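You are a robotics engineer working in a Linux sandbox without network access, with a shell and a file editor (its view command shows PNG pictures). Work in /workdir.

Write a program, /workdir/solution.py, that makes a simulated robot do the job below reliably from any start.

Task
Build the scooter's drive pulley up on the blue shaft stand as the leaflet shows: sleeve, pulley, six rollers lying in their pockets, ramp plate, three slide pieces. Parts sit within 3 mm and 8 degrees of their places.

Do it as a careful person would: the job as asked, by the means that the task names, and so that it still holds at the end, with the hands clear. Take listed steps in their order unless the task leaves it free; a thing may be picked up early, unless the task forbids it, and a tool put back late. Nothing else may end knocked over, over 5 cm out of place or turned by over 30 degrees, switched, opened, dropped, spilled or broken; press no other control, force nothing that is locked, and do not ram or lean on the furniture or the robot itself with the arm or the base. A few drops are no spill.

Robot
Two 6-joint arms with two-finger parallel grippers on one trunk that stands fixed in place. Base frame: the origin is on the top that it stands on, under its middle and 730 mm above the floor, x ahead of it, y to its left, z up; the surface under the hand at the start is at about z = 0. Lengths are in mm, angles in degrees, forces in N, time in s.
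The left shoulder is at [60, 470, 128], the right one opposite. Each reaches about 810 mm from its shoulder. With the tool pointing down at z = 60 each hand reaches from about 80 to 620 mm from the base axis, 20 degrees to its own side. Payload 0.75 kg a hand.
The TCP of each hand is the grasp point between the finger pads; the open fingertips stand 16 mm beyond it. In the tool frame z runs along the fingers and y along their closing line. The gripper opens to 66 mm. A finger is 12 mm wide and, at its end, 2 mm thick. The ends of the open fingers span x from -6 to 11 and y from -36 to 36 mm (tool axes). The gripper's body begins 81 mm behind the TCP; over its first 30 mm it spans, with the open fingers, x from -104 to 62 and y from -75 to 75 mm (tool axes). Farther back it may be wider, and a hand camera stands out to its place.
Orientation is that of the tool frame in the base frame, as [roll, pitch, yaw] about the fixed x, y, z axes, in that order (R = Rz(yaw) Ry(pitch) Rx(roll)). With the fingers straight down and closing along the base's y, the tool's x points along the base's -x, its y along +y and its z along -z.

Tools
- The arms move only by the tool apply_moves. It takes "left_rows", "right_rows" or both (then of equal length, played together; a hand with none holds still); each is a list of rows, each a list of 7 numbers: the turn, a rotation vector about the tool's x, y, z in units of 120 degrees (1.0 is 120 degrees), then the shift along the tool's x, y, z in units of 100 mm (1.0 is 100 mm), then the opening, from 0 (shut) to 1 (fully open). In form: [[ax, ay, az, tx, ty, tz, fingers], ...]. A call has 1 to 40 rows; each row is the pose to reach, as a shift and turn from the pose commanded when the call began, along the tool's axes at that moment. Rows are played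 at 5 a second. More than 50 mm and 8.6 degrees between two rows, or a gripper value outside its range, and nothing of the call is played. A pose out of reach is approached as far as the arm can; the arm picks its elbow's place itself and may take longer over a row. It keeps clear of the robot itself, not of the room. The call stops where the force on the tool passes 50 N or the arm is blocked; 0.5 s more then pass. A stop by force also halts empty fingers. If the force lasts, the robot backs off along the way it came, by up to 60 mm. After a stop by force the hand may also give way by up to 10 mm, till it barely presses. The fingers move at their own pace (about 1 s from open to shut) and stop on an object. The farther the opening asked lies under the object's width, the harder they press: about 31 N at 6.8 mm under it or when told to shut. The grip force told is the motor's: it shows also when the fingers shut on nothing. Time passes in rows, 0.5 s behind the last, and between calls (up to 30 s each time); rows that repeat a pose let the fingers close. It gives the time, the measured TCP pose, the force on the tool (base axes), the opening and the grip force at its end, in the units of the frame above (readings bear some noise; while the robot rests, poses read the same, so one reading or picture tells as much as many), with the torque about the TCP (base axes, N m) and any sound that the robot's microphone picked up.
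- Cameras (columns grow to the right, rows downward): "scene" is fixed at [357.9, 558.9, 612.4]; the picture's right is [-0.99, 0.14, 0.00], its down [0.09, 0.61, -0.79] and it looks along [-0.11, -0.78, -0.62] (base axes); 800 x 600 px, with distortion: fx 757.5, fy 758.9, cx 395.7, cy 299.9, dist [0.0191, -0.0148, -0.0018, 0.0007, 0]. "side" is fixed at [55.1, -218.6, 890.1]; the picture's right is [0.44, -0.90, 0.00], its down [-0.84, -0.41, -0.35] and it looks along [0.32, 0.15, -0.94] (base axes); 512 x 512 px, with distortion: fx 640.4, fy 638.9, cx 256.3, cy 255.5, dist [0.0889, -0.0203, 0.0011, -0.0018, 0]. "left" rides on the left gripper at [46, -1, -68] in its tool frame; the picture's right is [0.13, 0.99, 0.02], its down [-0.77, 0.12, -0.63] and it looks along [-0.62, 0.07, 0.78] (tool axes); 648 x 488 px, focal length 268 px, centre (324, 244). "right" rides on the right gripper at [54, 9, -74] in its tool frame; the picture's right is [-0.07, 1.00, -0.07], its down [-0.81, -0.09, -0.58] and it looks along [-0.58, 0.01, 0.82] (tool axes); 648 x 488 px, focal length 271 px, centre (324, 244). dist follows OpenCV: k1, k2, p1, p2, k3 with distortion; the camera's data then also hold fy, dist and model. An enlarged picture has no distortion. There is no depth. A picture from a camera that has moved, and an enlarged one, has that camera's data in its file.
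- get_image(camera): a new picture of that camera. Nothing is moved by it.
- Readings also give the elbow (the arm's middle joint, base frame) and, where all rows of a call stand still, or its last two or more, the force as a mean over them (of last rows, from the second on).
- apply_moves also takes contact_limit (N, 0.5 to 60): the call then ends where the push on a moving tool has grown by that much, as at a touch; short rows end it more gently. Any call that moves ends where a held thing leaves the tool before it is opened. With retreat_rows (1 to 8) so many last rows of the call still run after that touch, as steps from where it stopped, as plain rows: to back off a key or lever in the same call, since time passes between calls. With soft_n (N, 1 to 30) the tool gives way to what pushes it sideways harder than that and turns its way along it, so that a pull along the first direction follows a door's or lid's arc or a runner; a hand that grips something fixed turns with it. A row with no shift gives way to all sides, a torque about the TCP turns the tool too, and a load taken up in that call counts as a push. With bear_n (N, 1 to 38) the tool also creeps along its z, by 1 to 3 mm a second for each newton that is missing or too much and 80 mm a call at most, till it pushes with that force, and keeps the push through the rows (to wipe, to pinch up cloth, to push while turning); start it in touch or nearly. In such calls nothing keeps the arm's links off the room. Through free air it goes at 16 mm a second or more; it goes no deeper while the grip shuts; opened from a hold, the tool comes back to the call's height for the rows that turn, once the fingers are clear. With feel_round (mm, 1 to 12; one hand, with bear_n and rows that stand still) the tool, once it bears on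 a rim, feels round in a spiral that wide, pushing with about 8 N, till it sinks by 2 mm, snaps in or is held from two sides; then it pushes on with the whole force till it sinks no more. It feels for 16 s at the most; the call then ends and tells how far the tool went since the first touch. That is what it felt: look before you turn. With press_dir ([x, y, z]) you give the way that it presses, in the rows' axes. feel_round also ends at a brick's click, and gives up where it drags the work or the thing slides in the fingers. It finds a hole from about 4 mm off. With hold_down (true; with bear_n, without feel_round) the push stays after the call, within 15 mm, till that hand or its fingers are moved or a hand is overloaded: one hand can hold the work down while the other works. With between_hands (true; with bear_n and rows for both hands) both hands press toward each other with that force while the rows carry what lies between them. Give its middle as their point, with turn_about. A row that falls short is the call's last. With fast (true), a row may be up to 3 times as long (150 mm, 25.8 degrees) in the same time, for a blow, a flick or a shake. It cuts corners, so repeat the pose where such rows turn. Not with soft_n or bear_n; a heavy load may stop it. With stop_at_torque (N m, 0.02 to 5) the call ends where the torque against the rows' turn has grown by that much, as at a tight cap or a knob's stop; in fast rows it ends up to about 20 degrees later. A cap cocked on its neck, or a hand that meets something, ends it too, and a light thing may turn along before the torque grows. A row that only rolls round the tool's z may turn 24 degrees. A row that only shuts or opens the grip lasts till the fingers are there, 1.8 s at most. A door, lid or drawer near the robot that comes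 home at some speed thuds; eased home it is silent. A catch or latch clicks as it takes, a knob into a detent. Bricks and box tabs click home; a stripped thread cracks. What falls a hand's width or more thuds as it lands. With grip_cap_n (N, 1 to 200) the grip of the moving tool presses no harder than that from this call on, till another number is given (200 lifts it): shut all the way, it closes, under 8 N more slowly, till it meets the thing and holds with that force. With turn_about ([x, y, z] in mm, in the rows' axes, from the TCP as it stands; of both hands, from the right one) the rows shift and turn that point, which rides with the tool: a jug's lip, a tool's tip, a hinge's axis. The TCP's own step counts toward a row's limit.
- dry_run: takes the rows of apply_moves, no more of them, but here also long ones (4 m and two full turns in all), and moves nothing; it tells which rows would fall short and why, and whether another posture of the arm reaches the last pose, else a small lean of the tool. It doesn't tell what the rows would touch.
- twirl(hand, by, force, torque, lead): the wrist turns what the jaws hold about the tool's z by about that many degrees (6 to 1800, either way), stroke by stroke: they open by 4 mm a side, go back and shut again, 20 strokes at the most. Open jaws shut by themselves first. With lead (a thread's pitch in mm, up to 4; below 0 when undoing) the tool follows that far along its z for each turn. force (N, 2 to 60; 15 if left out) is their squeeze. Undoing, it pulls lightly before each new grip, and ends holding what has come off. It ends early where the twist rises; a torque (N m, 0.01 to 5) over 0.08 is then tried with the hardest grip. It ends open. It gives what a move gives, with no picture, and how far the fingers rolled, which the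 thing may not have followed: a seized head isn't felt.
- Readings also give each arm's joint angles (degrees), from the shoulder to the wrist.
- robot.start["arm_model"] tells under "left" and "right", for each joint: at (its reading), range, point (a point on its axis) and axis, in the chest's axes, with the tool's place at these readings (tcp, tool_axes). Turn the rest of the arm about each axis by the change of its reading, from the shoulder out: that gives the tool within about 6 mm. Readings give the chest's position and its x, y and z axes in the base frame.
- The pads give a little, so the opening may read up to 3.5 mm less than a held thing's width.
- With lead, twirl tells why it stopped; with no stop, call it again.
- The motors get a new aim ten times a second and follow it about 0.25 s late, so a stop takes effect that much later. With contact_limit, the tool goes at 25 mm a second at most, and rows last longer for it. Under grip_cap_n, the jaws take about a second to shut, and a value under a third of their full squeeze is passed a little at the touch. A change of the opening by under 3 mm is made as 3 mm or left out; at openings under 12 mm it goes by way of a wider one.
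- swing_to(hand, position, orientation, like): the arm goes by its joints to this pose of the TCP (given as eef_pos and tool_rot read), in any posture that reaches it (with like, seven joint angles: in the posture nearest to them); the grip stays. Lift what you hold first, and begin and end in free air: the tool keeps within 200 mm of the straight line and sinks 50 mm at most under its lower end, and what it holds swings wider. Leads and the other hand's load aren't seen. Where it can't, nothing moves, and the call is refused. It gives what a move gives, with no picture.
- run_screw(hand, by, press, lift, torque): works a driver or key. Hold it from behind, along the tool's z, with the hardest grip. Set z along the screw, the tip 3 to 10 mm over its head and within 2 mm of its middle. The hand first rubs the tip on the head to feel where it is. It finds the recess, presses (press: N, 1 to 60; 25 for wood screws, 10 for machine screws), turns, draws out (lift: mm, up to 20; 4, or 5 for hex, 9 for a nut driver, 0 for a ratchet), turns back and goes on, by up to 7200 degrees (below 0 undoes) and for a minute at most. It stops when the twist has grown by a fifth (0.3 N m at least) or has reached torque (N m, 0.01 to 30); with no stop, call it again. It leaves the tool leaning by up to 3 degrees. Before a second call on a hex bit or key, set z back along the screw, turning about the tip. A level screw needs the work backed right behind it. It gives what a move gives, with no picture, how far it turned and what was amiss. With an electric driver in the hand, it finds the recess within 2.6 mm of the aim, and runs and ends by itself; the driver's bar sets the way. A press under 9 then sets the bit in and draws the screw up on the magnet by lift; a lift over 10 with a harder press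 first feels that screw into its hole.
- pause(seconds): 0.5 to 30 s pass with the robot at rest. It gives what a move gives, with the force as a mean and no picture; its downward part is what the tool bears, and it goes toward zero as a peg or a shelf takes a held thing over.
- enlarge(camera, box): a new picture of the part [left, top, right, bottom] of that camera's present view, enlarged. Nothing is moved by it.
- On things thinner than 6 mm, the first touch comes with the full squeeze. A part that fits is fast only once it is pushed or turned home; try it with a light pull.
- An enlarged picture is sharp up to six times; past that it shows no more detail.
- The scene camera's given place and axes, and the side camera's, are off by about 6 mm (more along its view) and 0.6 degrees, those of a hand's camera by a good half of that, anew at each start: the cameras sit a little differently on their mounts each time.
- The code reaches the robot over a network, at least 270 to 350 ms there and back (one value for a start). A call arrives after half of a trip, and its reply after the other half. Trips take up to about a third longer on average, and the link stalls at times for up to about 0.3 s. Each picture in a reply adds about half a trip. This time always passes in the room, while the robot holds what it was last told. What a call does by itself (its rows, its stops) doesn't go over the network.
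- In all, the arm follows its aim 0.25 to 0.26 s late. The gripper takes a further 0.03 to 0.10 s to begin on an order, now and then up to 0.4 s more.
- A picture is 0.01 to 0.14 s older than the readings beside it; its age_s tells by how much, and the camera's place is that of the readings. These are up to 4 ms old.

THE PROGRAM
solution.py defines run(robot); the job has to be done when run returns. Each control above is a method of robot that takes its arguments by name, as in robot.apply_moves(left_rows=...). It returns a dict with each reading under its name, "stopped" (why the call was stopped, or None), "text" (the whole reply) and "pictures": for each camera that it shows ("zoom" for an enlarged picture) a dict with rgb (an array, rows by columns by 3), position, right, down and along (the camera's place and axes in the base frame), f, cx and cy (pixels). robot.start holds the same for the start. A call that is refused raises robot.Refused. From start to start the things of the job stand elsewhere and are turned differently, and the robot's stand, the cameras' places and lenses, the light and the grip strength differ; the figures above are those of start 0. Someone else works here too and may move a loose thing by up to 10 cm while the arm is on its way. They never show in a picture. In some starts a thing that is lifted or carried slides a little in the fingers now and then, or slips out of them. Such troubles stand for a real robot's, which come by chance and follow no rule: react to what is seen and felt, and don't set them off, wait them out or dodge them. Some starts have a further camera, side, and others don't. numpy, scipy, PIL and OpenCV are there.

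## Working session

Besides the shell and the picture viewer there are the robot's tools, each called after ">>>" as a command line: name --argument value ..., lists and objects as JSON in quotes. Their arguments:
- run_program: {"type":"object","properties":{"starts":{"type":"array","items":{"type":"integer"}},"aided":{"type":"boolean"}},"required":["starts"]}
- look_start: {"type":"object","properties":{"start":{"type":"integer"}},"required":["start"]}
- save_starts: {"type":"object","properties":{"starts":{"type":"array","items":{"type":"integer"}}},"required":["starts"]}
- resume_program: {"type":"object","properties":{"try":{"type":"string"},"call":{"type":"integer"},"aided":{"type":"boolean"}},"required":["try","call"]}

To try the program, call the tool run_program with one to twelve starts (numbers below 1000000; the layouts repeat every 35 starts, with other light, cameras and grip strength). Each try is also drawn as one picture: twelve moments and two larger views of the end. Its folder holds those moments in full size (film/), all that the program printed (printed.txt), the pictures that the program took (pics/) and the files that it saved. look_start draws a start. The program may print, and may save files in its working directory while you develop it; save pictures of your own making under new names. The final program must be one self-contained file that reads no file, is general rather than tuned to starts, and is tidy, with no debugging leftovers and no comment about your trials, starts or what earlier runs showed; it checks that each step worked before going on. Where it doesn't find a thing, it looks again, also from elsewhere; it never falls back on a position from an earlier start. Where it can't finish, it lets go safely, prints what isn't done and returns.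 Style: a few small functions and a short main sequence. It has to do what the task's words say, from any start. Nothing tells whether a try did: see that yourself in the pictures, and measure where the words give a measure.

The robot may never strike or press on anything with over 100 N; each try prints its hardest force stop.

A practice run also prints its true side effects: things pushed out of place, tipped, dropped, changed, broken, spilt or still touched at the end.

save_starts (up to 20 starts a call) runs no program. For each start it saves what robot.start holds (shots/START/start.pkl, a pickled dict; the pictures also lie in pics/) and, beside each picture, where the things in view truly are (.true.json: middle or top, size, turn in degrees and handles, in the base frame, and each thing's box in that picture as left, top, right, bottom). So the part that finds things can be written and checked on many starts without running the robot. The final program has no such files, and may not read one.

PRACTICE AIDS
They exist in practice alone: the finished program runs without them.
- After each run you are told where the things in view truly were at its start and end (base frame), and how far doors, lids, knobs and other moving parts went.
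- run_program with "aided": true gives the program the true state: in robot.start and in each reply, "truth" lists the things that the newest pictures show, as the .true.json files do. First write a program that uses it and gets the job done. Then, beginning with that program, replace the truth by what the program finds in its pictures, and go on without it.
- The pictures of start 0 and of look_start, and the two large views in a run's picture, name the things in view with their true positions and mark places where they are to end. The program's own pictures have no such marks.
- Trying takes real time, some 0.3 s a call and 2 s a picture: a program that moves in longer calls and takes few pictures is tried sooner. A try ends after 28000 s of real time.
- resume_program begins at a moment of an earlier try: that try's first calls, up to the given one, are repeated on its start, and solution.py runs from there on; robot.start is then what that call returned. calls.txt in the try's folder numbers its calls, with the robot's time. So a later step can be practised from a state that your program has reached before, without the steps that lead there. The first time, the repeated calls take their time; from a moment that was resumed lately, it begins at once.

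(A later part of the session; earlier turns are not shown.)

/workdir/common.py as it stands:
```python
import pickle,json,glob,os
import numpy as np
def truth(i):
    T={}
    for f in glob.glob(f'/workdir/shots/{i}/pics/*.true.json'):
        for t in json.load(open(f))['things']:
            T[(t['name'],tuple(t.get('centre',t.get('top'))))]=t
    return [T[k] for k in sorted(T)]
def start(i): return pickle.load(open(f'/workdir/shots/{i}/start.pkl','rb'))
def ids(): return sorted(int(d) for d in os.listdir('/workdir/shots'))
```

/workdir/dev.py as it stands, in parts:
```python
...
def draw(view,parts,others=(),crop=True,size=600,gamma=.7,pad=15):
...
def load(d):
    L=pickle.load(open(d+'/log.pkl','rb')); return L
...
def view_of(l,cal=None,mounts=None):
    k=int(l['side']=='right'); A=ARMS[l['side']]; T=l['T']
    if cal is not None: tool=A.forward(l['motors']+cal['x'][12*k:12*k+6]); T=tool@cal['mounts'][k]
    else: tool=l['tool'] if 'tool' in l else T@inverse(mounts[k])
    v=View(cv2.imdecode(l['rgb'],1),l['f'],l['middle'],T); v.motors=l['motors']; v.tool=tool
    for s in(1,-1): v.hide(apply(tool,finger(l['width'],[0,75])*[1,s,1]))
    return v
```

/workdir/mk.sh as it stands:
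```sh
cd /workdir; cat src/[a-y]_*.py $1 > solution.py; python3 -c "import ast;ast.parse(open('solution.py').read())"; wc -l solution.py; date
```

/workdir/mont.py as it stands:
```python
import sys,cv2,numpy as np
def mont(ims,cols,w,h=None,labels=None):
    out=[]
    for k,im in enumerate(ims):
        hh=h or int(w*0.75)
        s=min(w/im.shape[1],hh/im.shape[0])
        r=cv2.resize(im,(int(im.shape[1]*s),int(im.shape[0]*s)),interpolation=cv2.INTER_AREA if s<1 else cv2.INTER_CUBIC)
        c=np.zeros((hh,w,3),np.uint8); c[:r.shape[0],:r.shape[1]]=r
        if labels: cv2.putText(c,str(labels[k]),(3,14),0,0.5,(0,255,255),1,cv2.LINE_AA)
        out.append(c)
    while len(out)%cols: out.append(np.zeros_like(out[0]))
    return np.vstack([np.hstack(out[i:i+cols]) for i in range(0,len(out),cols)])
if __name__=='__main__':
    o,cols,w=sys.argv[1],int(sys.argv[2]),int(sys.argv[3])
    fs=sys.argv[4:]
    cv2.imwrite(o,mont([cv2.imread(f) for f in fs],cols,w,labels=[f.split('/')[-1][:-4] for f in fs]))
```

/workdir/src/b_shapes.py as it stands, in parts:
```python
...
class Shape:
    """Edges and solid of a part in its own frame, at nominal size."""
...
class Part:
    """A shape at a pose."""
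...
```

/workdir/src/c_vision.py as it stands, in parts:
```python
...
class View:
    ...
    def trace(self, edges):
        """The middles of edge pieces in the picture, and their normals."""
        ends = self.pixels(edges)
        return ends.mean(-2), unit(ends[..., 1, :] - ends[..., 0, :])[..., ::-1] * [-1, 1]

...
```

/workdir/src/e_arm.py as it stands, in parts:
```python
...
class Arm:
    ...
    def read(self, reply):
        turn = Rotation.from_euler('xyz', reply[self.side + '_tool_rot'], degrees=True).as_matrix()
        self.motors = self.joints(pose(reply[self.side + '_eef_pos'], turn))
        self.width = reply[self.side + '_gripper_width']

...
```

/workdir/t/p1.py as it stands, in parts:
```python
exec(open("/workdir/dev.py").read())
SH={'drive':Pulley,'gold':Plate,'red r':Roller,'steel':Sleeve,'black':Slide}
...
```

```bash
cd /workdir && cat src/i_handle.py src/j_job.py t/dbg.py dev.py
```

```text
# ---------------------------------------------------------------- taking and placing

def turned_about(part, axis, turns):
    """Copies of a part, turned about an outer axis through its centre."""
    return [Part(part.shape, pose(part.centre, axis * turn) @ pose(-part.centre) @ part.T) for turn in turns]


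def inspect(bench, part):
    """Looks closely at a small part from two sides, to learn how it lies."""
    arm = bench.visit(part.centre, 150, [min(bench.arms, key=lambda arm: length(arm.shoulder - part.centre))])
    views = [arm.look(part.surroundings(28))]
    spot = np.r_[part.centre[:2], max(bench.level, part.outline()[:, 2].min())]
    spots = candidates(views[0].reduced(spot, 1.2), part.shape, spot + grid(span(24, 1.5), span(24, 1.5), [-4]))
    if not spots:
        raise Trouble('it is no longer where it was')
    spot = min(spots, key=lambda near: length(near - spot))
    views.append(bench.visit(spot + 11 * Z, 150, [arm], views[0].eye).look(spot + grid([-28, 28], [-28, 28], [0, 30])))
    shifts, prior = grid(span(7, 1), span(7, 1), [0]), certainty(5, 5)
    fit = locate(views, part.shape.lying(spot), shifts, prior, keep=8)
    if fit.score < 0.64:
        ups = list(unit(np.vstack([Z, -Z, *[ring(1, z, n)[:, 0] for z, n in ((0, 12), (0.6, 10), (-0.6, 10), (1.7, 6), (-1.7, 6))]])))
        tumbled = locate(views, part.shape.lying(spot, ups, 20), shifts, certainty(5, 12), keep=30)
        fit = max(fit, tumbled, key=lambda fit: fit.score)
    fit = locate(views, [fit], grid(span(1, 1), span(1, 1), [0]), certainty(4, 5))
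    if fit.score < 0.5:
        raise Trouble('it is no longer where it was')
    part.T = fit.T


def back_off(arm, shift):
    """Draws a hand straight back, as far as it reaches that way."""
    goals = [nudged(arm.T, share * shift) for share in (1, 0.75, 0.5, 0.3)]
    goal = max(goals, key=lambda T: min(0, arm.slack(T)))
    arm.slide_to(goal, free=False)


def take(bench, part, move):
    """Looks once more from just before the part, grips it and lifts it."""
    arm, hold, expected = move.arm, move.hold, Part(part.shape, move.start.T)
    arm.opening = move.start.opening
    bench.travel(arm, expected.T @ hold.T @ pose(-STAND_OFF * Z))
    guesses = turned_about(expected, Z, sorted(span(8, 4), key=abs))
    seen = locate([arm.look(expected.surroundings(15))], guesses, grid(span(12, 1), span(12, 1), [0]), certainty([4, 4, 1], 2))
    if seen.score < 0.5:
        raise Trouble('it is no longer where it was')
    if not part.shape.period:
        seen.T = nudged(expected.T, seen.T[:3, 3] - expected.T[:3, 3], swing(expected.T[:3, 2], seen.T[:3, 2]))
    part.T, T = seen.T, seen.T @ hold.T
    if min(arm.slack(T), arm.slack(nudged(T, 20 * Z))) < -2:
        raise Trouble('it is out of reach')
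    arm.slide_to(T @ pose(-18 * Z))
    for _ in range(3):
        arm.slide_to(T, pace=0.4, free=False)
        miss = gap(arm.T, seen.T @ hold.T)[:3]
        if length(miss) < 1.8:
            break
        T = nudged(seen.T @ hold.T, np.clip(0.7 * miss, -2, 2))
    if length(miss) < 4:
        arm.grip(0)
    if not -4 < arm.width - hold.width < 1.5:
        arm.grip(move.start.opening)
        back_off(arm, -STAND_OFF * T[:3, 2])
        raise Trouble('the fingers missed it')
    bench.loose.remove(part)
    arm.held = Part(part.shape, inverse(hold.T))
    back_off(arm, 35 * Z)


def let_go(arm, rise):
    arm.drive([arm.q], free=False)
    arm.held = None
    arm.grip(arm.width + 9)
    back_off(arm, rise * unit(Z - arm.T[:3, 2]))


def set_down(bench, arm, T):
    """Lowers the held part till the board, or the table beside it, bears it, and lets go."""
    bench.travel(arm, nudged(T, 20 * Z))
    arm.slide_to(nudged(T, 7 * Z), pace=0.4)
    for depth in (4, 4 + BOARD):
        arm.slide_to(nudged(T, -depth * Z), pace=0.3, free=False)
        if arm.T[2, 3] > T[2, 3] - depth + 2.5:
            break
    let_go(arm, 35)


def sight_held(arm, view):
    """Measures how the held part sits in the fingers, where it can slide and swivel between the pads."""
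    axes, part = arm.T[:3, :3], Part(arm.held.shape, arm.T @ arm.held.T)
    guesses = turned_about(part, axes[:, 1], [0] if part.shape is Roller else span(15, 3))
    shifts = grid(span(6, 1), span(1, 1), span(6, 1.5)) @ axes.T
    seen = locate([view], guesses, shifts, certainty([2, 0.5, 1], [0.5, 4, 0.5 if part.shape is Slide else 3], axes), keep=5)
    if seen.score < 0.4:
        raise Trouble('it sits askew in the fingers')
    arm.held.T = inverse(arm.T) @ seen.T
    view.hide(seen.outline())


def sight_assembly(bench, view, turns=(0,)):
    """Measures where the stand is: by the pulley once that is on, whose ribs then give the stand's frame its yaw."""
    parts = bench.assembly()
    mark = next((part for part in parts if part.shape is Pulley), bench.stand)
    others = [part for part in parts if part is not mark]
    seen = locate([view], turned_about(mark, Z, turns), grid(span(12, 1.5), span(12, 1.5), [0]),
                  certainty([4, 4, 1], [0.4, 0.4, 3]), others)
    if seen.score < 0.5:
        raise Trouble('the stand is no longer where it was')
    return seen.T @ inverse(mark.T) @ bench.stand.T


def upright(T):
    """A sighting of the stand without its tilt, kept true at the height of the work."""
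    return pose(apply(T, 50 * Z) - 50 * Z, Z * heading(T[:3, 0]))


def hover(arm, T):
    for _ in range(3):
        arm.arrive(T, 10 * Z)
        if length(gap(arm.T, T)[:2]) < 1:
            break


def push_home(arm, T, lead):
    """Lowers the held part onto its seat, stirring gently where it catches. Tells whether it got there."""
    arm.slide_to(nudged(T, lead + max(-2, arm.T[2, 3] - T[2, 3] - 14) * Z), pace=0.25, free=False)
    stir, sunk = 0, np.inf
    for _ in range(8):
        short = arm.T[2, 3] - T[2, 3]
        stir = stir + 1 if sunk - short < 6 else 0
        if short < 1.5 or stir > 3:
            break
        sunk, low = short, nudged(T, max(-4, short - 12) * Z)
        circle = [arm.joints(nudged(low, offset)) for offset in ring(0.9 * stir, 0, 8)[:, 0]] if stir else []
        arm.drive([*eased(arm.q, arm.joints(low), pace=0.25), *circle, arm.joints(low)], free=False)
    return arm.T[2, 3] - T[2, 3] < 3


def fit_in(bench, arm, step, seat):
    """Brings the held part over its seat, aims by the camera, and puts it in."""
    for _ in range(4):
        planned = bench.stand.T @ seat @ inverse(arm.held.T)
        bench.travel(arm, lookout(bench, arm.held, planned))
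        view = arm.look(np.vstack([bench.stand.surroundings(4), apply(arm.T, arm.held.surroundings(6))]))
        sight_held(arm, view)
        bench.stand.T = upright(sight_assembly(bench, view, span(6, 3)))
        T = bench.stand.T @ seat @ inverse(arm.held.T)
        lead = -step.lead * (bench.stand.T @ seat)[:3, 0]
        over = nudged(T, lead + (step.depth * Shape.scale + 6) * Z)
        if min(arm.slack(T), arm.slack(nudged(over, 10 * Z))) < -2:
            raise Trouble('its seat is out of reach')
        hover(arm, over)
        if push_home(arm, T, lead):
            return let_go(arm, 45)
        back_off(arm, (over[2, 3] - arm.T[2, 3] + 12) * Z)
    raise Trouble('it does not go in')


# ---------------------------------------------------------------- the job

# seats: in the stand's frame; depth: how far a part sinks from its first touch; release: where, from its
# seat, it is let go; lead: how far toward the shaft it starts, to find its guide before its opening
Step = collections.namedtuple('Step', 'name shape seats depth release lead', defaults=[(0, 0, 0), 0])
STEPS = [
    Step('sleeve', Sleeve, [pose(10 * Z)], 54),
    Step('pulley', Pulley, [pose(10 * Z)], 54),
    Step('rollers', Roller, [pose(turn=Z * yaw) @ pose([29, 7.5, 32.75], X * 90) for yaw in range(30, 360, 60)],
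         18, (1.8, 4.8, 0)),
    Step('ramp plate', Plate, [pose(46 * Z)], 18),
    Step('slide pieces', Slide, [pose(turn=Z * yaw) @ pose([41.3, 0, 36]) for yaw in (0, 120, 240)], 18, lead=1.2),
]


def sized(T):
    return pose(T[:3, 3] * Shape.scale, T[:3, :3])


def empty_seats(bench, step):
    """Looks at the stand, notes which of a step's parts sit as they should, and gives the other seats."""
    bench.built = [part for part in bench.built if part.shape is not step.shape]
    arm = bench.visit(bench.stand.centre + 10 * Z, 165, [bench.working])
    view = arm.look(bench.stand.surroundings(6))
    seats = [sized(seat) for seat in step.seats]
    if step.shape is Pulley:
        bench.built.append(Part(Pulley, seats[0]))
        with contextlib.suppress(Trouble):
            bench.stand.T = upright(sight_assembly(bench, view, span(60, 4)))
            return []
        bench.built.pop()
        return seats
    frame = sight_assembly(bench, view, span(6, 3))
    bench.stand.T, others, empty = upright(frame), bench.assembly(), []
    for seat in seats:
        guesses = turned_about(Part(step.shape, frame @ seat), Z, span(4, 4))
        seen = locate([view], guesses, grid(span(2, 1), span(2, 1), [0]), certainty(1.5, 3), others)
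        shift, turn = seen.misfit(frame @ seat)
        if seen.score > 0.5 and shift < 2.7 and turn < 7:
            bench.built.append(Part(step.shape, seat))
        else:
            empty.append(seat)
    return empty


def missing(bench):
    return {step.shape: len(step.seats) - sum(part.shape is step.shape for part in bench.built) for step in STEPS}


def next_part(bench, shape):
    """The loose part of a shape that has the most room round it; it is searched for if none is known."""
    for wider in (0, 60, 140, None):
        parts = [part for part in bench.loose if part.shape is shape]
        if parts:
            return max(parts, key=lambda part: min(Room(bench, part).from_parts(part.centre[None])))
        if wider is None:
            raise Trouble('none is to be seen')
        survey(bench, missing(bench), wider)


def bring(bench, step, seats):
    """Brings one part to an empty seat, by way of a free spot where it needs another grip or hand."""
    part = next_part(bench, step.shape)
    if step.shape is Pulley:
        seats = [seats[0] @ pose(turn=Z * yaw) for yaw in range(0, 60, 15)]
    for regrip in (4, 6, 8, 12, 20):
        if step.shape.radius < 20:
            inspect(bench, part)
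        move = plan(bench, part, [seat @ pose(step.release) for seat in seats], regrip)
        take(bench, part, move)
        if move.final:
            return fit_in(bench, move.arm, step, inverse(bench.stand.T) @ move.end.T)
        set_down(bench, move.arm, move.end.T @ move.hold.T)
        part.T = move.end.T
        bench.loose.append(part)


def build(bench, step):
    seats = [sized(seat) for seat in step.seats]
    for _ in range(len(seats) + 2):
        bring(bench, step, seats)
        seats = empty_seats(bench, step)
        if not seats:
            return
    raise Trouble('too many attempts')


def run(robot):
    bench = Bench(robot)
    calibrate(bench, robot.start['pictures'])
    for step in STEPS:
        build(bench, step)


# ---- development tracing
import pickle,time,traceback
np.set_printoptions(suppress=True,linewidth=200,precision=1)
LOG=[]; _out=open('trace.txt','w'); _S=dict(t=0,calls=0,stack=[],bench=None)
def _say(*a): print('%4d c%d p%d'%(_S['t'],_S['calls'],len(LOG)-1),' '*len(_S['stack']),*a,file=_out,flush=True)
def _d(p): return f"{p.shape.__name__} {p.centre} yaw {heading(p.T[:3,0] if p.shape.period else p.T[:3,2]):.1f} tilt {angle(p.T[:3,2],Z):.1f}"
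class _Robot:
    def __init__(s,r): s.r=r; s.start=r.start; s.Refused=r.Refused
    def __getattr__(s,n):
        def f(**k):
            r=getattr(s.r,n)(**k); _S['calls']+=1; _S['t']=r.get('time',_S['t']); _S['truth']=r.get('truth'); _S['reply']=r
            if r.get('stopped'): _say('STOPPED',r['stopped'])
            return r
        return f
_view=Arm.view
def _v(arm,p):
    v=_view(arm,p); v.n=len(LOG); B=_S['bench']
    LOG.append(dict(tag='/'.join(_S['stack']),side=arm.side,rgb=cv2.imencode('.png',v.rgb)[1],f=v.f,middle=v.middle,T=v.T,tool=arm.T,motors=arm.motors,width=arm.width,scale=Shape.scale,truth=_S.get('truth'),fits=[],
        held=arm.held and (arm.held.shape.__name__,arm.held.T),stand=B.stand and B.stand.T,leaflet=B.leaflet and B.leaflet.T,built=[(p.shape.__name__,p.T) for p in B.built],loose=[(p.shape.__name__,p.T) for p in B.loose])); return v
Arm.view=_v
_init=Bench.__init__
def _i(s,r): _S['bench']=s; _init(s,r)
Bench.__init__=_i
def _wrap(name,after=None,owner=None):
    f=getattr(owner,name) if owner else globals()[name]
    def g(*a,**k):
        _S['stack'].append(name); t=time.process_time()
        try: r=f(*a,**k)
        except Trouble as e:
            if not hasattr(e,'said'): e.said=1; _say('TROUBLE',name,e)
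            raise
        finally: _S['stack'].pop()
        m=after(r,*a,**k) if after else ''
        if m is not None: _say(name,m,'(%.0fs)'%(time.process_time()-t) if time.process_time()-t>3 else '')
        return r
    setattr(owner,name,g) if owner else globals().__setitem__(name,g)
def _loc(r,views,guesses,*a,**k):
    for v,f in zip(views,r.fits):
        if hasattr(v,'n'): LOG[v.n]['fits'].append((f.shape.__name__,f.T,f.score))
    if not {'survey','calibrate'}&set(_S['stack']): return f"{_d(r)} score {r.score:.2f} moved {r.centre-guesses[0].centre}"
_wrap('locate',_loc)
_wrap('solve_calibration',lambda r,*a:f'{r[0][24:]} {r[1]:.2f} {r[0][:6]} {r[0][12:18]}')
_wrap('survey',lambda r,b,*a,**k:'; '.join(f'{p.shape.__name__[:3]} {p.centre.round()} {getattr(p,"rank",0):.2f}' for p in b.loose)+f' spot {b.spots[0]}')
_wrap('plan',lambda m,*a:f'{m.arm.side} final={m.final} cost {m.cost:.1f}={m.start.cost:.1f}+{m.end.cost:.1f} w {m.hold.width:.0f} open {m.start.opening:.0f} lean {angle((m.start.T@m.hold.T)[:3,2],-Z):.0f},{angle((m.end.T@m.hold.T)[:3,2],-Z):.0f}')
_wrap('grip',lambda r,a,o:f'{o:.1f} -> {a.width}',Arm)
_wrap('slide_to',lambda r,a,T,**k:f'{gap(T,a.T)}' if 'back_off' not in _S['stack'] else None,Arm)
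_wrap('arrive',lambda r,a,T,*b,**k:f'{gap(T,a.T)}',Arm)
_wrap('drive',lambda r,a,p,**k:f'{a.T[:3,3]} n{len(p)} F{_S["reply"][a.side+"_force"]}' if _S['stack'][-1:]==['push_home'] else None,Arm) if 0 else None
_dr=Arm.drive
def _drive(a,p,free=True):
    _dr(a,p,free)
    if _S['stack'][-1:]==['push_home']: _say('push',gap(_S['goal'],a.T),len(p),_S['reply'][a.side+'_force'])
Arm.drive=_drive
_ph=push_home
def push_home(arm,T,*a,**k): _S['goal']=T; return _ph(arm,T,*a,**k)
_wrap('push_home',lambda r,*a,**k:r)
_sh=sight_held
def sight_held(arm,view,*a):
    b=Part(arm.held.shape,arm.held.T); r=_sh(arm,view,*a); _say('in hand',arm.held.centre-b.centre,gap(b.T,arm.held.T)[3:]); return r
_wrap('empty_seats',lambda r,b,s:f'{s.name} {len(r)}')
for _n in 'calibrate inspect take set_down fit_in sight_held sight_assembly'.split(): _wrap(_n,lambda *a,**k:None)
_run=run
def run(robot):
    try: _run(_Robot(robot)); print('end')
    except Exception: print(traceback.format_exc()[-500:]); _say(traceback.format_exc())
    finally: pickle.dump(LOG,open('log.pkl','wb'))
# offline helpers
import sys,pickle,glob,time; sys.path.insert(0,'/workdir')
for _f in sorted(glob.glob('/workdir/src/[a-y]_*.py')): exec(compile(open(_f).read(),_f,'exec'))
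from mont import mont
import common
np.set_printoptions(suppress=True,linewidth=200,precision=2)
def camT(c): return pose(c['position'],Rotation.from_matrix(np.array([c['right'],c['down'],c['along']]).T).as_matrix())
def draw(view,parts,others=(),crop=True,size=600,gamma=.7,pad=15):
    U=[view.trace(apply(p.T,p.edges_seen_from(view.eye,others)))[0] for p in parts]
    im=(255*(view.rgb[...,::-1]/255)**gamma).astype(np.uint8); im[view.free<.5]=im[view.free<.5]*[1,.8,.8]+[0,0,0]
    lo=np.zeros(2,int)
    if crop and U:
        u=np.vstack(U); lo=np.clip(u.min(0)-pad,0,[600,440]).astype(int); hi=np.maximum(u.max(0)+pad,lo+20).astype(int); im=im[lo[1]:hi[1],lo[0]:hi[0]]
    z=size/max(im.shape[:2]); im=cv2.resize(im,None,fx=z,fy=z,interpolation=cv2.INTER_CUBIC)
    for u in U:
        if not len(u): continue
        ok=sample(view.free,u[None])[0]>.99
        for p in (u[ok]-lo+.5)*z-.5: cv2.circle(im,tuple((p*16).astype(int).tolist()),20,(0,255,0),-1,cv2.LINE_AA,4)
    return im
def load(d):
    L=pickle.load(open(d+'/log.pkl','rb')); return L
def mkarms(i=0):
    class R: start=common.start(i)
    return {s:Arm(R,s) for s in('left','right')}
ARMS=mkarms()
def view_of(l,cal=None,mounts=None):
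    k=int(l['side']=='right'); A=ARMS[l['side']]; T=l['T']
    if cal is not None: tool=A.forward(l['motors']+cal['x'][12*k:12*k+6]); T=tool@cal['mounts'][k]
    else: tool=l['tool'] if 'tool' in l else T@inverse(mounts[k])
    v=View(cv2.imdecode(l['rgb'],1),l['f'],l['middle'],T); v.motors=l['motors']; v.tool=tool
    for s in(1,-1): v.hide(apply(tool,finger(l['width'],[0,75])*[1,s,1]))
    return v
```

```bash
cd /workdir && sed -i "s/finger(l\['width'\],\[0,75\])/finger(l['width'])/" dev.py && sh mk.sh t/dbg.py
```

```text
1280 solution.py
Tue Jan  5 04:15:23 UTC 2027
```

>>> run_program --starts '[0,1,2,3]' --aided true

```text
start 0: the program ran to its end; ended at 352 s after 86 calls; force stops 0; side effects: none; picture: runs/013_start0/film.png
truly, at the start (base frame, mm): blue shaft stand middle [301.0, -51.0, 39.0], turned -99.0 degrees; steel sleeve middle [423.0, -76.0, 26.0], turned 135.0 degrees; drive pulley middle [273.0, 101.0, 29.0], turned 112.0 degrees; gold ramp plate middle [377.0, -226.0, 14.0], turned 96.0 degrees; red roller middle [251.0, -168.0, 17.0], turned 172.0 degrees; red roller middle [252.0, -196.0, 17.0], turned 166.0 degrees; red roller middle [437.0, 38.0, 17.0], turned 47.0 degrees; red roller middle [216.0, -151.0, 17.0], turned 159.0 degrees; red roller middle [189.0, -193.0, 17.0], turned 157.0 degrees; red roller middle [379.0, -141.0, 17.0], turned -61.0 degrees; black slide piece middle [416.0, -132.0, 19.0], turned 161.0 degrees; black slide piece middle [245.0, -240.0, 19.0], turned 98.0 degrees; black slide piece middle [153.0, -263.0, 19.0], turned 65.0 degrees; pulley parts board middle [304.0, -66.0, 10.0], turned -98.0 degrees; pulley leaflet middle [578.0, -59.0, 133.0], turned -94.0 degrees
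truly, at the end (base frame, mm): blue shaft stand middle [301.0, -52.0, 39.0], turned -99.0 degrees; steel sleeve middle [301.0, -51.0, 37.0], turned -33.0 degrees; drive pulley middle [273.0, 101.0, 29.0], turned 112.0 degrees; gold ramp plate middle [377.0, -226.0, 14.0], turned 96.0 degrees; red roller middle [251.0, -168.0, 17.0], turned 172.0 degrees; red roller middle [252.0, -196.0, 17.0], turned 166.0 degrees; red roller middle [437.0, 38.0, 17.0], turned 47.0 degrees; red roller middle [216.0, -151.0, 17.0], turned 159.0 degrees; red roller middle [189.0, -193.0, 17.0], turned 157.0 degrees; red roller middle [379.0, -141.0, 17.0], turned -61.0 degrees; black slide piece middle [416.0, -132.0, 19.0], turned 161.0 degrees; black slide piece middle [245.0, -240.0, 19.0], turned 98.0 degrees; black slide piece middle [153.0, -263.0, 19.0], turned 65.0 degrees; pulley parts board middle [304.0, -66.0, 10.0], turned -98.0 degrees; pulley leaflet middle [578.0, -59.0, 133.0], turned -94.0 degrees
 "solution.py", line 1212, in run
    build(bench, step)
    ~~~~~^^^^^^^^^^^^^
  File "solution.py", line 1201, in build
    bring(bench, step, seats)
    ~~~~~^^^^^^^^^^^^^^^^^^^^
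  File "solution.py", line 1190, in bring
    take(bench, part, move)
    ~~~~^^^^^^^^^^^^^^^^^^^
  File "solution.py", line 1242, in g
    try: r=f(*a,**k)
           ~^^^^^^^^
  File "solution.py", line 1008, in take
    raise Trouble('it is no longer where it was')
<run_path>.Trouble: it is no longer where it was

start 1: the program ran to its end; ended at 397 s after 90 calls; force stops 0; side effects: vr pulley is still touched; picture: runs/013_start1/film.png
truly, at the start (base frame, mm): blue shaft stand middle [196.0, 80.0, 38.0], turned -136.0 degrees; steel sleeve middle [380.0, -13.0, 24.0], turned 69.0 degrees; drive pulley middle [211.0, 265.0, 28.0], turned -80.0 degrees; gold ramp plate middle [372.0, -118.0, 13.0], turned 46.0 degrees; red roller middle [221.0, -69.0, 16.0], turned -170.0 degrees; red roller middle [227.0, -117.0, 16.0], turned -173.0 degrees; red roller middle [233.0, -165.0, 16.0], turned -173.0 degrees; red roller middle [161.0, -61.0, 16.0], turned -166.0 degrees; red roller middle [169.0, -123.0, 16.0], turned 2.0 degrees; red roller middle [178.0, -155.0, 16.0], turned -162.0 degrees; black slide piece middle [356.0, 182.0, 18.0], turned 107.0 degrees; black slide piece middle [316.0, 153.0, 18.0], turned -110.0 degrees; black slide piece middle [295.0, 266.0, 18.0], turned 125.0 degrees; pulley leaflet middle [528.0, 75.0, 131.0], turned -83.0 degrees; pulley parts board middle [247.0, 42.0, 9.0], turned -83.0 degrees
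truly, at the end (base frame, mm): blue shaft stand middle [196.0, 80.0, 38.0], turned -136.0 degrees; steel sleeve middle [196.0, 80.0, 36.0], turned 21.0 degrees; drive pulley middle [272.0, 69.0, 100.0], turned -9.0 degrees; gold ramp plate middle [372.0, -118.0, 13.0], turned 46.0 degrees; red roller middle [221.0, -68.0, 16.0], turned -170.0 degrees; red roller middle [227.0, -117.0, 16.0], turned -173.0 degrees; red roller middle [233.0, -165.0, 16.0], turned -173.0 degrees; red roller middle [161.0, -61.0, 16.0], turned -163.0 degrees; red roller middle [169.0, -123.0, 16.0], turned 2.0 degrees; red roller middle [178.0, -155.0, 16.0], turned -162.0 degrees; black slide piece middle [356.0, 182.0, 18.0], turned 107.0 degrees; black slide piece middle [316.0, 153.0, 18.0], turned -110.0 degrees; black slide piece middle [295.0, 266.0, 18.0], turned 125.0 degrees; pulley parts board middle [247.0, 42.0, 9.0], turned -83.0 degrees; pulley leaflet middle [528.0, 75.0, 131.0], turned -83.0 degrees; red checked napkin middle [170.0, -655.0, 23.0], its own corners [[27.0, -681.0, 16.0], [161.0, -737.0, 0.0], [303.0, -702.0, -1.0], [223.0, -531.0, -1.0]], 27% lying open
le "solution.py", line 1242, in g
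    try: r=f(*a,**k)
           ~^^^^^^^^
  File "solution.py", line 1108, in fit_in
    bench.stand.T = upright(sight_assembly(bench, view, span(6, 3)))
                            ~~~~~~~~~~~~~~^^^^^^^^^^^^^^^^^^^^^^^^^
  File "solution.py", line 1242, in g
    try: r=f(*a,**k)
           ~^^^^^^^^
  File "solution.py", line 1070, in sight_assembly
    raise Trouble('the stand is no longer where it was')
<run_path>.Trouble: the stand is no longer where it was

start 2: the program ran to its end; ended at 542 s after 140 calls; force stops 0; side effects: vr pulley is still touched; picture: runs/013_start2/film.png
truly, at the start (base frame, mm): blue shaft stand middle [323.0, 51.0, 37.0], turned -100.0 degrees; steel sleeve middle [412.0, 269.0, 23.0], turned -102.0 degrees; drive pulley middle [315.0, 283.0, 27.0], turned 45.0 degrees; gold ramp plate middle [444.0, -68.0, 13.0], turned 112.0 degrees; red roller middle [322.0, -54.0, 16.0], turned -7.0 degrees; red roller middle [377.0, 126.0, 16.0], turned -67.0 degrees; red roller middle [316.0, -132.0, 16.0], turned 3.0 degrees; red roller middle [313.0, -85.0, 16.0], turned 3.0 degrees; red roller middle [256.0, -89.0, 16.0], turned -168.0 degrees; red roller middle [259.0, -130.0, 16.0], turned -174.0 degrees; black slide piece middle [253.0, -41.0, 17.0], turned 93.0 degrees; black slide piece middle [370.0, -77.0, 17.0], turned -117.0 degrees; black slide piece middle [467.0, 200.0, 17.0], turned -150.0 degrees; pulley parts board middle [341.0, 69.0, 8.0], turned -86.0 degrees; pulley leaflet middle [628.0, 89.0, 131.0], turned -86.0 degrees
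truly, at the end (base frame, mm): blue shaft stand middle [336.0, 37.0, 37.0], turned -100.0 degrees; steel sleeve middle [335.0, 37.0, 35.0], turned 164.0 degrees; drive pulley middle [338.0, 35.0, 104.0], turned -137.0 degrees; gold ramp plate middle [445.0, -68.0, 13.0], turned 112.0 degrees; red roller middle [323.0, -55.0, 16.0], turned -7.0 degrees; red roller middle [378.0, 125.0, 16.0], turned -67.0 degrees; red roller middle [316.0, -133.0, 16.0], turned 4.0 degrees; red roller middle [313.0, -86.0, 16.0], turned 4.0 degrees; red roller middle [257.0, -89.0, 16.0], turned -172.0 degrees; red roller middle [259.0, -131.0, 16.0], turned -175.0 degrees; black slide piece middle [254.0, -42.0, 17.0], turned 93.0 degrees; black slide piece middle [371.0, -77.0, 17.0], turned -117.0 degrees; black slide piece middle [467.0, 199.0, 17.0], turned -150.0 degrees; pulley parts board middle [342.0, 68.0, 8.0], turned -86.0 degrees; pulley leaflet middle [628.0, 89.0, 131.0], turned -86.0 degrees; red checked napkin middle [225.0, -622.0, 23.0], its own corners [[81.0, -640.0, 16.0], [212.0, -704.0, 0.0], [356.0, -677.0, -1.0], [285.0, -502.0, -1.0]], 27% lying open
solution.py", line 1212, in run
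    build(bench, step)
    ~~~~~^^^^^^^^^^^^^
  File "solution.py", line 1201, in build
    bring(bench, step, seats)
    ~~~~~^^^^^^^^^^^^^^^^^^^^
  File "solution.py", line 1192, in bring
    return fit_in(bench, move.arm, step, inverse(bench.stand.T) @ move.end.T)
  File "solution.py", line 1242, in g
    try: r=f(*a,**k)
           ~^^^^^^^^
  File "solution.py", line 1118, in fit_in
    raise Trouble('it does not go in')
<run_path>.Trouble: it does not go in

start 3: the program ran to its end; ended at 322 s after 82 calls; force stops 0; side effects: vr pulley is still touched; picture: runs/013_start3/film.png
truly, at the start (base frame, mm): blue shaft stand middle [252.0, -15.0, 32.0], turned -90.0 degrees; steel sleeve middle [354.0, 90.0, 19.0], turned -62.0 degrees; drive pulley middle [197.0, 160.0, 22.0], turned 135.0 degrees; gold ramp plate middle [386.0, -36.0, 8.0], turned -84.0 degrees; red roller middle [231.0, -96.0, 11.0], turned 5.0 degrees; red roller middle [251.0, -125.0, 11.0], turned 18.0 degrees; red roller middle [238.0, -184.0, 11.0], turned -1.0 degrees; red roller middle [176.0, -109.0, 11.0], turned 8.0 degrees; red roller middle [178.0, -148.0, 11.0], turned 5.0 degrees; red roller middle [182.0, -195.0, 11.0], turned 5.0 degrees; black slide piece middle [403.0, -174.0, 12.0], turned -39.0 degrees; black slide piece middle [422.0, -189.0, 5.0], turned 93.0 degrees; black slide piece middle [325.0, 210.0, 12.0], turned 109.0 degrees; pulley leaflet middle [542.0, 45.0, 127.0], turned -85.0 degrees; pulley parts board middle [260.0, 10.0, 3.0], turned -85.0 degrees
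truly, at the end (base frame, mm): blue shaft stand middle [253.0, -17.0, 32.0], turned -91.0 degrees; steel sleeve middle [253.0, -16.0, 30.0], turned -47.0 degrees; drive pulley middle [332.0, -20.0, 96.0], turned 118.0 degrees; gold ramp plate middle [386.0, -36.0, 8.0], turned -84.0 degrees; red roller middle [231.0, -97.0, 11.0], turned 5.0 degrees; red roller middle [251.0, -125.0, 11.0], turned 18.0 degrees; red roller middle [238.0, -184.0, 11.0], turned 2.0 degrees; red roller middle [176.0, -109.0, 11.0], turned 8.0 degrees; red roller middle [178.0, -148.0, 11.0], turned 5.0 degrees; red roller middle [182.0, -195.0, 11.0], turned 5.0 degrees; black slide piece middle [403.0, -174.0, 12.0], turned -39.0 degrees; black slide piece middle [422.0, -189.0, 5.0], turned 93.0 degrees; black slide piece middle [325.0, 210.0, 12.0], turned 109.0 degrees; pulley parts board middle [260.0, 10.0, 3.0], turned -85.0 degrees; pulley leaflet middle [542.0, 45.0, 127.0], turned -85.0 degrees
le "solution.py", line 1242, in g
    try: r=f(*a,**k)
           ~^^^^^^^^
  File "solution.py", line 1108, in fit_in
    bench.stand.T = upright(sight_assembly(bench, view, span(6, 3)))
                            ~~~~~~~~~~~~~~^^^^^^^^^^^^^^^^^^^^^^^^^
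  File "solution.py", line 1242, in g
    try: r=f(*a,**k)
           ~^^^^^^^^
  File "solution.py", line 1070, in sight_assembly
    raise Trouble('the stand is no longer where it was')
<run_path>.Trouble: the stand is no longer where it was
```

```bash
cd /workdir && for s in 0 2; do echo == $s; grep -v '^ \|^Trace\|^<run' runs/013_start$s/trace.txt | cut -c1-260; done
```

```text
== 0

== 2
```

```bash
cd /workdir && cat > tr.sh <<'E'
# usage: tr.sh run start [grep]
grep -E '^ *[0-9]+ c[0-9]+' runs/$1_start$2/trace.txt | grep -E "${3:-.}" | sed -e 's/  */ /g' -e 's/\[ /[/g' -e 's/ \]/]/g' | cut -c1-${W:-330}
E
for s in 0 2; do echo == $s; sh tr.sh 013 $s; done
```

```text
== 0
 144 c34 p12 solve_calibration [-0.4 295.8 -50.6 3.7] 0.99 [-0.3 0.3 0.2 0.7 1.4 -0.5] [-0.8 0. -0.2 2.8 1.8 0.4] 
 213 c52 p20 survey Pul [269. 101. 18.] 0.88; Pla [374. -227. 10.] 0.70; Rol [432. 40. 13.] 1.02; Rol [246. -168. 13.] 0.94; Rol [245. -190. 5.] 0.91; Rol [180. -195. 5.] 0.88; Rol [374. -140. 5.] 0.87; Rol [207. -151. 5.] 0.85; Sle [417. -72. 14.] 0.76; Sli [147. -261. 15.] 0.97; Sli [410. -131. 7.] 0.92; Sli [239. -238. 15.] 0
 271 c59 p22 locate Sleeve [418.1 -73.8 19.4] yaw 104.8 tilt 1.4 score 0.73 moved [2.1 -0.4 1.8] 
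 271 c59 p22 locate Sleeve [417.9 -74.3 21.] yaw 82.9 tilt 1.0 score 0.78 moved [-0.2 -0.5 1.6] 
 271 c59 p22 plan right final=True cost 0.0=0.0+0.0 w 24 open 36 lean 1,0 
 281 c61 p23 locate Sleeve [417.8 -74.9 20.8] yaw -121.1 tilt 0.9 score 0.74 moved [-0.1 -0.6 -0.2] 
 284 c62 p23 slide_to [-0.6 -0.4 -3.3 -0.6 0.1 -0.1] 
 286 c63 p23 slide_to [0.5 -0.3 3.1 0. -0.1 -0.] 
 287 c64 p23 slide_to [0. -1.1 -0.3 0.1 -0.1 0.] 
 289 c65 p23 slide_to [-1.1 -0.1 0.4 0.3 0.2 -0.] 
 291 c66 p23 grip 0.0 -> 22.1 
 293 c67 p23 slide_to [-0.6 0.4 -2.1 0. -0.1 0.] 
 304 c70 p24 locate Sleeve [288.6 -18.7 95.9] yaw -97.1 tilt 1.5 score 0.80 moved [-0.2 1.7 -1.8] 
 304 c70 p24 in hand [-1.7 -0.2 1.8] [0. -1.4 0.]
 304 c70 p24 locate Stand [295.6 -49.5 35.7] yaw 132.1 tilt 0.5 score 0.85 moved [-0.2 1.1 0.1] 
 309 c71 p24 arrive [-0. -0.5 -0.9 0. 0.2 -0.2] 
 311 c72 p24 slide_to [0.3 0.9 0.5 0.1 -0.1 -0.1] 
 313 c73 p24 push [0.2 1.1 34.2 -0. -0. 0.] 6 [-0.8, 1.1, 1.6]
 315 c74 p24 push [0.3 0.9 23. 0. -0. 0.1] 6 [0.2, 1.2, 1.1]
 318 c75 p24 push [0.4 0.7 11.6 -0.2 0. -0.1] 6 [-0.9, -0.2, 1.4]
 320 c76 p24 push [0. 0.5 0.9 0.1 0. -0.1] 6 [-0.1, 0.9, 0.9]
 320 c76 p24 push_home True 
 323 c78 p24 grip 31.1 -> 31.1 
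 325 c79 p24 slide_to [-0.9 1.5 -0.6 -0.3 0. 0.2] 
 328 c81 p25 locate Stand [296.1 -50.4 35.4] yaw 152.4 tilt 0.3 score 0.74 moved [0.6 -1.1 -0.3] 
 328 c81 p25 locate Sleeve [295.2 -49.2 30.4] yaw -54.4 tilt 1.0 score 0.77 moved [-0.9 1.2 -1.] 
 328 c81 p25 empty_seats sleeve 0 
 328 c81 p25 plan left final=True cost 0.8=0.7+0.2 w 37 open 49 lean 10,10 
 351 c86 p26 locate Pulley [266.4 102.5 18.2] yaw -9.0 tilt 1.7 score 0.46 moved [-2.7 1.7 0.5] 
 351 c86 p26 TROUBLE take it is no longer where it was
 351 c86 p26 Traceback (most recent call last):
== 2
 169 c35 p12 solve_calibration [-4.3 316.4 52.7 3.3] 0.99 [-1.3 0. 0.7 2.3 -0.4 1.1] [0.2 0.1 -0.1 0.2 1.4 -0.4] 
 223 c51 p19 survey Pul [311. 284. 17.] 0.81; Pla [436. -65. 9.] 0.87; Rol [251. -129. 12.] 0.97; Rol [369. 130. 12.] 0.97; Rol [307. -134. 4.] 0.93; Rol [314. -53. 12.] 0.90; Rol [248. -87. 12.] 0.90; Rol [305. -82. 4.] 0.90; Sle [414. 270. 13.] 0.77; Sli [246. -41. 6.] 0.92; Sli [363. -77. 6.] 0.92; Sli [460. 201. 14.] 0.78 sp
 269 c55 p21 locate Sleeve [406.6 268.1 18.] yaw -70.3 tilt 0.8 score 0.84 moved [0.2 -1.9 1.4] 
 269 c55 p21 locate Sleeve [406.6 268.2 18.1] yaw -71.2 tilt 0.8 score 0.84 moved [-0. 0. 0.1] 
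 269 c55 p21 plan left final=True cost 0.0=0.0+0.0 w 23 open 35 lean 1,0 
 277 c57 p22 locate Sleeve [408. 268.4 18.1] yaw -73.8 tilt 1.1 score 0.71 moved [1.4 0.2 -0.] 
 280 c58 p22 slide_to [0.6 -1.3 1.7 -0.2 -0.2 0.3] 
 282 c59 p22 slide_to [0.8 0.4 -0.2 0.1 -0.1 0.2] 
 283 c60 p22 grip 0.0 -> 21.8 
 286 c61 p22 slide_to [-0.4 0.9 -1.8 0.2 0.1 0.2] 
 293 c63 p23 locate Sleeve [279.9 42.9 93.2] yaw -156.8 tilt 3.1 score 0.71 moved [-4.4 -2.2 -3.2] 
 293 c63 p23 in hand [-4.9 1. 3.2] [0.1 2.1 -0.1]
 293 c63 p23 locate Stand [316.5 51.8 35.6] yaw -17.9 tilt 0.2 score 0.91 moved [0.2 -1. 1.6] 
 299 c64 p23 arrive [2.1 0.2 -0.2 0.3 -0.1 0.1] 
 302 c65 p23 arrive [0.8 -0.3 0.4 0. 0. -0.1] 
 304 c66 p23 slide_to [0.1 0.6 0. 0. 0. -0.1] 
 306 c67 p23 push [1. -0.8 43.9 -0.9 -0.6 -0.1] 6 [1.0, 1.0, 16.6]
 310 c68 p23 push [1.1 -0.9 44. -1.2 -1. 0.] 13 [1.3, -2.8, 9.3]
 313 c69 p23 push [1.7 -1.6 44. -1.3 -0.8 0.4] 13 [3.4, -3.7, 6.9]
 317 c70 p23 push [1.5 -2.1 44. -1.4 -1. 0.3] 13 [4.1, -3.9, 8.2]
 317 c70 p23 push_home False 
 319 c71 p23 slide_to [-2. 0.6 -3.8 0.1 0.1 0.] 
 321 c73 p24 locate Sleeve [282.8 44.7 95.2] yaw 27.1 tilt 0.4 score 0.70 moved [-0.1 -0. -0.1] 
 321 c73 p24 in hand [-0.1 -0. 0.1] [0. -0.5 -0.]
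 321 c73 p24 locate Stand [317.1 50.7 35.7] yaw 4.8 tilt 0.3 score 0.88 moved [0.5 -1.1 0.1] 
 326 c74 p24 arrive [0.1 0.6 2.8 0. 0. 0.] 
 328 c75 p24 slide_to [-0. -0.1 0.4 0.4 -0.1 -0.3] 
 331 c76 p24 push [-2.7 -1.4 34.8 -0.1 0.3 -0.3] 7 [-0.7, -1.7, 1.7]
 333 c77 p24 push [-2.8 -1.7 25.3 -0.2 0.1 -0.3] 7 [-2.5, -0.4, 5.3]
 335 c78 p24 push [-2.7 -1.5 15.8 -0.2 0. -0.2] 6 [-1.0, -0.8, 4.5]
 337 c79 p24 push [-1.9 -1.8 4.3 0.1 -0.1 -0.4] 6 [-0.6, -0.8, 1.2]
 340 c80 p24 push [-2. -1.8 -3.2 0.1 -0.1 -0.4] 6 [-1.2, -0.9, 2.1]
 340 c80 p24 push_home True 
 342 c82 p24 grip 30.8 -> 30.8 
 345 c83 p24 slide_to [0.5 -0.1 -2.7 0.3 0.1 -0.1] 
 349 c85 p25 locate Stand [320.4 50.8 35.6] yaw -41.1 tilt 0.2 score 0.88 moved [3.2 0.1 -0.1] 
 349 c85 p25 locate Sleeve [320.4 51.3 31.8] yaw 145.1 tilt 0.7 score 0.79 moved [0. 0.5 -0.] 
 349 c85 p25 empty_seats sleeve 0 
 349 c85 p25 plan left final=True cost 0.0=0.0+0.0 w 36 open 48 lean 0,0 
 361 c88 p26 locate Pulley [309.3 285. 17.4] yaw 164.8 tilt 0.9 score 0.55 moved [-1.8 0.8 0.4] 
 365 c89 p26 slide_to [0. -0.1 0.2 0.1 -0.1 0.] 
 367 c90 p26 slide_to [0.5 -1.2 0.7 -0.3 -0.1 -0.2] 
 369 c91 p26 grip 0.0 -> 34.8 
 371 c92 p26 slide_to [-0.9 2.1 -1. 0.3 0.1 0.1] 
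 389 c95 p27 locate Pulley [399. 37.2 103.1] yaw -9.2 tilt 1.2 score 0.70 moved [0.2 0.4 4.5] 
 389 c95 p27 in hand [-0.1 0.5 -4.5] [-0.2 0.9 0.5]
 389 c95 p27 locate Stand [324.2 48.8 35.5] yaw -64.5 tilt 0.1 score 0.69 moved [3.8 -1.9 -0.2] 
 398 c96 p27 arrive [1. 3.3 -2.1 0.6 0. -0.1] 
 401 c97 p27 arrive [-0.8 1.3 -0.7 -0. -0.2 -0.2] 
 404 c98 p27 arrive [0.2 -0.7 0. 0. 0.2 0.] 
 406 c99 p27 slide_to [0.3 0.4 0.3 0.1 -0.1 0.1] 
 409 c100 p27 push [-1.6 0.2 33.1 -0. -0.2 -0.1] 6 [0.8, -0.7, 0.4]
 411 c101 p27 push [-0.9 -0.8 33. -0.5 -0.4 -0.2] 6 [-1.6, 3.0, 12.8]
 415 c102 p27 push [-0.2 -1.7 33. -0.9 -0.4 0.1] 14 [1.8, -4.0, 6.3]
 418 c103 p27 push [0.3 -2.9 33.2 -1.2 -0.9 -0.1] 13 [3.3, -4.4, 5.1]
 422 c104 p27 push [0.5 -2.9 33.2 -1.4 -0.8 0.1] 13 [3.9, -4.4, 6.3]
 422 c104 p27 push_home False 
 424 c105 p27 slide_to [-1.7 1. -5. 0.7 0.2 -0.1] 
 429 c107 p28 locate Pulley [401.5 36.8 100.] yaw -8.8 tilt 1.5 score 0.68 moved [0. -0.1 -0.1] 
 429 c107 p28 in hand [-0. -0.1 0.1] [-0.1 1.1 0.3]
 429 c107 p28 locate Stand [327.9 48. 35.5] yaw 3.2 tilt 0.0 score 0.58 moved [3.6 -0.8 0.] 
 438 c108 p28 arrive [1. 1.7 0.8 0.3 -0.4 -0.2] 
 441 c109 p28 arrive [-0.1 0.2 -0.2 0.2 -0.1 -0.2] 
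 443 c110 p28 slide_to [-1. -0.8 0.7 -0.1 0.1 -0.2] 
 445 c111 p28 push [-1.2 -1.2 34. -0.3 0. -0.2] 6 [0.6, 0.0, -1.8]
 448 c112 p28 push [0. -2.8 33. -0.8 -0.4 -0.1] 6 [0.1, -1.3, 12.0]
 451 c113 p28 push [1. -3.3 33.2 -1.2 -0.6 -0.2] 14 [2.3, -3.7, 4.4]
 455 c114 p28 push [0.9 -3.6 33.2 -1.1 -0.7 -0.2] 13 [4.0, -4.6, 4.6]
 459 c115 p28 push [1.2 -3.8 33.3 -1.3 -0.6 0.1] 13 [4.2, -5.5, 5.1]
 459 c115 p28 push_home False 
 461 c116 p28 slide_to [-0.1 0.2 -5.4 0.5 0.4 0.1] 
 466 c118 p29 locate Pulley [405.8 27.5 101.5] yaw -15.2 tilt 0.3 score 0.67 moved [0.1 -0.1 0.6] 
 466 c118 p29 in hand [-0.1 -0. -0.6] [0. -0.1 -0.]
 466 c118 p29 locate Stand [330.8 43.2 35.6] yaw 106.6 tilt 0.0 score 0.56 moved [3. -4.8 0.1] 
 475 c119 p29 arrive [-1. -0.5 1.7 -0.1 -0.4 -0.2] 
 478 c120 p29 arrive [0.2 2. -0. -0.1 -0. -0.1] 
 481 c121 p29 arrive [-0.3 -0.3 0.7 -0.2 -0.1 -0.1] 
 483 c122 p29 slide_to [-0.4 -0.1 1.1 0.1 0.2 -0.] 
 485 c123 p29 push [0.1 0.3 33.6 0. 0.2 0.1] 6 [-1.0, 0.4, -1.2]
 488 c124 p29 push [0.6 -1.4 33.2 -0.4 -0.1 0.4] 6 [-1.0, 1.8, 11.0]
 492 c125 p29 push [1.4 -2.3 33.5 -1.1 -0.6 0.2] 14 [1.5, -4.1, 6.5]
 495 c126 p29 push [1.4 -2.5 33.5 -0.9 -0.7 0.2] 13 [2.6, -4.1, 6.9]
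 499 c127 p29 push [2.2 -3.5 33.6 -1.1 -0.4 0.1] 13 [3.0, -3.5, 7.5]
 499 c127 p29 push_home False 
 501 c128 p29 slide_to [0.1 0.7 -6.1 1. 0.6 0.2] 
 507 c130 p30 locate Pulley [405.3 15.1 98.7] yaw -20.7 tilt 1.7 score 0.67 moved [0. 0.1 -0.6] 
 507 c130 p30 in hand [0. 0.1 0.6] [0.1 1.2 0.2]
 507 c130 p30 locate Stand [333.8 39. 35.5] yaw 58.4 tilt 0.1 score 0.61 moved [3. -4.2 -0.1] 
 518 c132 p30 arrive [-1. 1.2 1.6 -0.3 -0. -0.2] 
 521 c133 p30 arrive [-0.6 0. -0.1 0. -0. -0.3] 
 523 c134 p30 slide_to [-0.2 0.3 1.7 -0. -0.1 0.1] 
 526 c135 p30 push [-0.6 -0.2 33.6 0.2 0.3 0.1] 6 [0.0, 0.1, -2.3]
 528 c136 p30 push [0.5 -1.9 32.9 -0.6 -0.1 -0.1] 6 [-0.8, -0.1, 12.8]
 532 c137 p30 push [0.6 -2.1 33.2 -1.2 -0.8 -0.1] 14 [2.3, -5.4, 6.3]
 535 c138 p30 push [1.3 -3.1 33.3 -1.2 -0.7 0.5] 13 [3.6, -3.4, 6.9]
 539 c139 p30 push [1.2 -3.1 33.3 -1.3 -0.8 0.1] 13 [3.2, -6.0, 6.0]
 539 c139 p30 push_home False 
 541 c140 p30 slide_to [-1.1 0.5 -5.9 0.7 0.5 0.2] 
 541 c140 p30 TROUBLE fit_in it does not go in
 541 c140 p30 Traceback (most recent call last):
```

```bash
cd /workdir && cat > t/show.py <<'E'
# usage: show.py run start:pic[,pic..] ...   -> v/show.png
exec(open("/workdir/dev.py").read())
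import os
ims=[]; size=int(os.environ.get('S',640)); crop=int(os.environ.get('C',0))
for a in sys.argv[2:]:
    s,ps=a.split(':'); L=load(f'runs/{sys.argv[1]}_start{s}')
    for p in ps.split(','):
        raw=p.endswith('r'); l=L[int(p.rstrip('r'))]; Shape.scale=l['scale']; v=view_of(l)
        parts=[] if raw else [Part(globals()[n],T) for n,T,sc in l['fits']]
        im=draw(v,parts,crop=crop,size=size,gamma=float(os.environ.get('G',.7)))
        cv2.putText(im,f"{s}:{p} "+' '.join('%.2f'%f[2] for f in l['fits']),(4,14),0,.45,(0,255,255),1); ims.append(im)
n=int(os.environ.get('N',2)); h=max(i.shape[0] for i in ims); w=max(i.shape[1] for i in ims)
M=np.zeros((h*-(-len(ims)//n),w*min(n,len(ims)),3),np.uint8)
for k,i in enumerate(ims): M[k//n*h:k//n*h+i.shape[0],k%n*w:k%n*w+i.shape[1]]=i
cv2.imwrite('v/show.png',M)
E
python3 t/show.py 013 0:26 1:27 2:26,27,28,23; python3 - <<'E'
import json,glob
for s in (0,1,2,3,4,5,6):
    t={}
    for f in glob.glob(f'/workdir/shots/{s}/pics/*.true.json'):
        d=json.load(open(f))
        for x in (d if isinstance(d,list) else d.get('things',d)):
            t[x['name']]=x.get('size')
    print(s,{k.split()[-1]:v for k,v in t.items() if k.split()[-1] in('stand','sleeve','pulley','plate','roller','piece')})
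E
```

```text
0 {'stand': [122.0, 122.0, 63.0], 'sleeve': [24.0, 24.0, 35.0], 'pulley': [113.0, 113.0, 43.0], 'plate': [94.0, 95.0, 13.0], 'roller': [19.0, 19.0, 15.0], 'piece': [15.0, 20.0, 23.0]}
1 {'stand': [120.0, 120.0, 62.0], 'sleeve': [23.0, 23.0, 35.0], 'pulley': [111.0, 111.0, 43.0], 'plate': [93.0, 94.0, 13.0], 'roller': [19.0, 19.0, 15.0], 'piece': [15.0, 19.0, 22.0]}
2 {'stand': [118.0, 118.0, 61.0], 'sleeve': [23.0, 23.0, 34.0], 'pulley': [109.0, 109.0, 42.0], 'plate': [91.0, 92.0, 12.0], 'roller': [19.0, 19.0, 14.0], 'piece': [14.0, 19.0, 22.0]}
3 {'stand': [117.0, 117.0, 60.0], 'sleeve': [23.0, 23.0, 34.0], 'pulley': [108.0, 108.0, 41.0], 'plate': [91.0, 91.0, 12.0], 'roller': [18.0, 18.0, 14.0], 'piece': [14.0, 19.0, 22.0]}
4 {'stand': [119.0, 119.0, 61.0], 'sleeve': [23.0, 23.0, 35.0], 'pulley': [110.0, 110.0, 42.0], 'plate': [93.0, 93.0, 12.0], 'roller': [19.0, 19.0, 14.0], 'piece': [14.0, 19.0, 22.0]}
5 {'stand': [122.0, 122.0, 63.0], 'sleeve': [24.0, 24.0, 35.0], 'pulley': [113.0, 113.0, 43.0], 'plate': [95.0, 96.0, 13.0], 'roller': [19.0, 19.0, 15.0], 'piece': [15.0, 20.0, 23.0]}
6 {'stand': [117.0, 117.0, 60.0], 'sleeve': [23.0, 23.0, 34.0], 'pulley': [108.0, 108.0, 42.0], 'plate': [91.0, 91.0, 12.0], 'roller': [19.0, 19.0, 14.0], 'piece': [14.0, 19.0, 22.0]}Traceback (most recent call last):
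  File "/workdir/t/show.py", line 8, in <module>
    raw=p.endswith('r'); l=L[int(p.rstrip('r'))]; Shape.scale=l['scale']; v=view_of(l)
                           ~^^^^^^^^^^^^^^^^^^^^
IndexError: list index out of range
```

View /workdir/v/show.png

```text
The path /workdir/v/show.png does not exist. Please provide a valid path.
```

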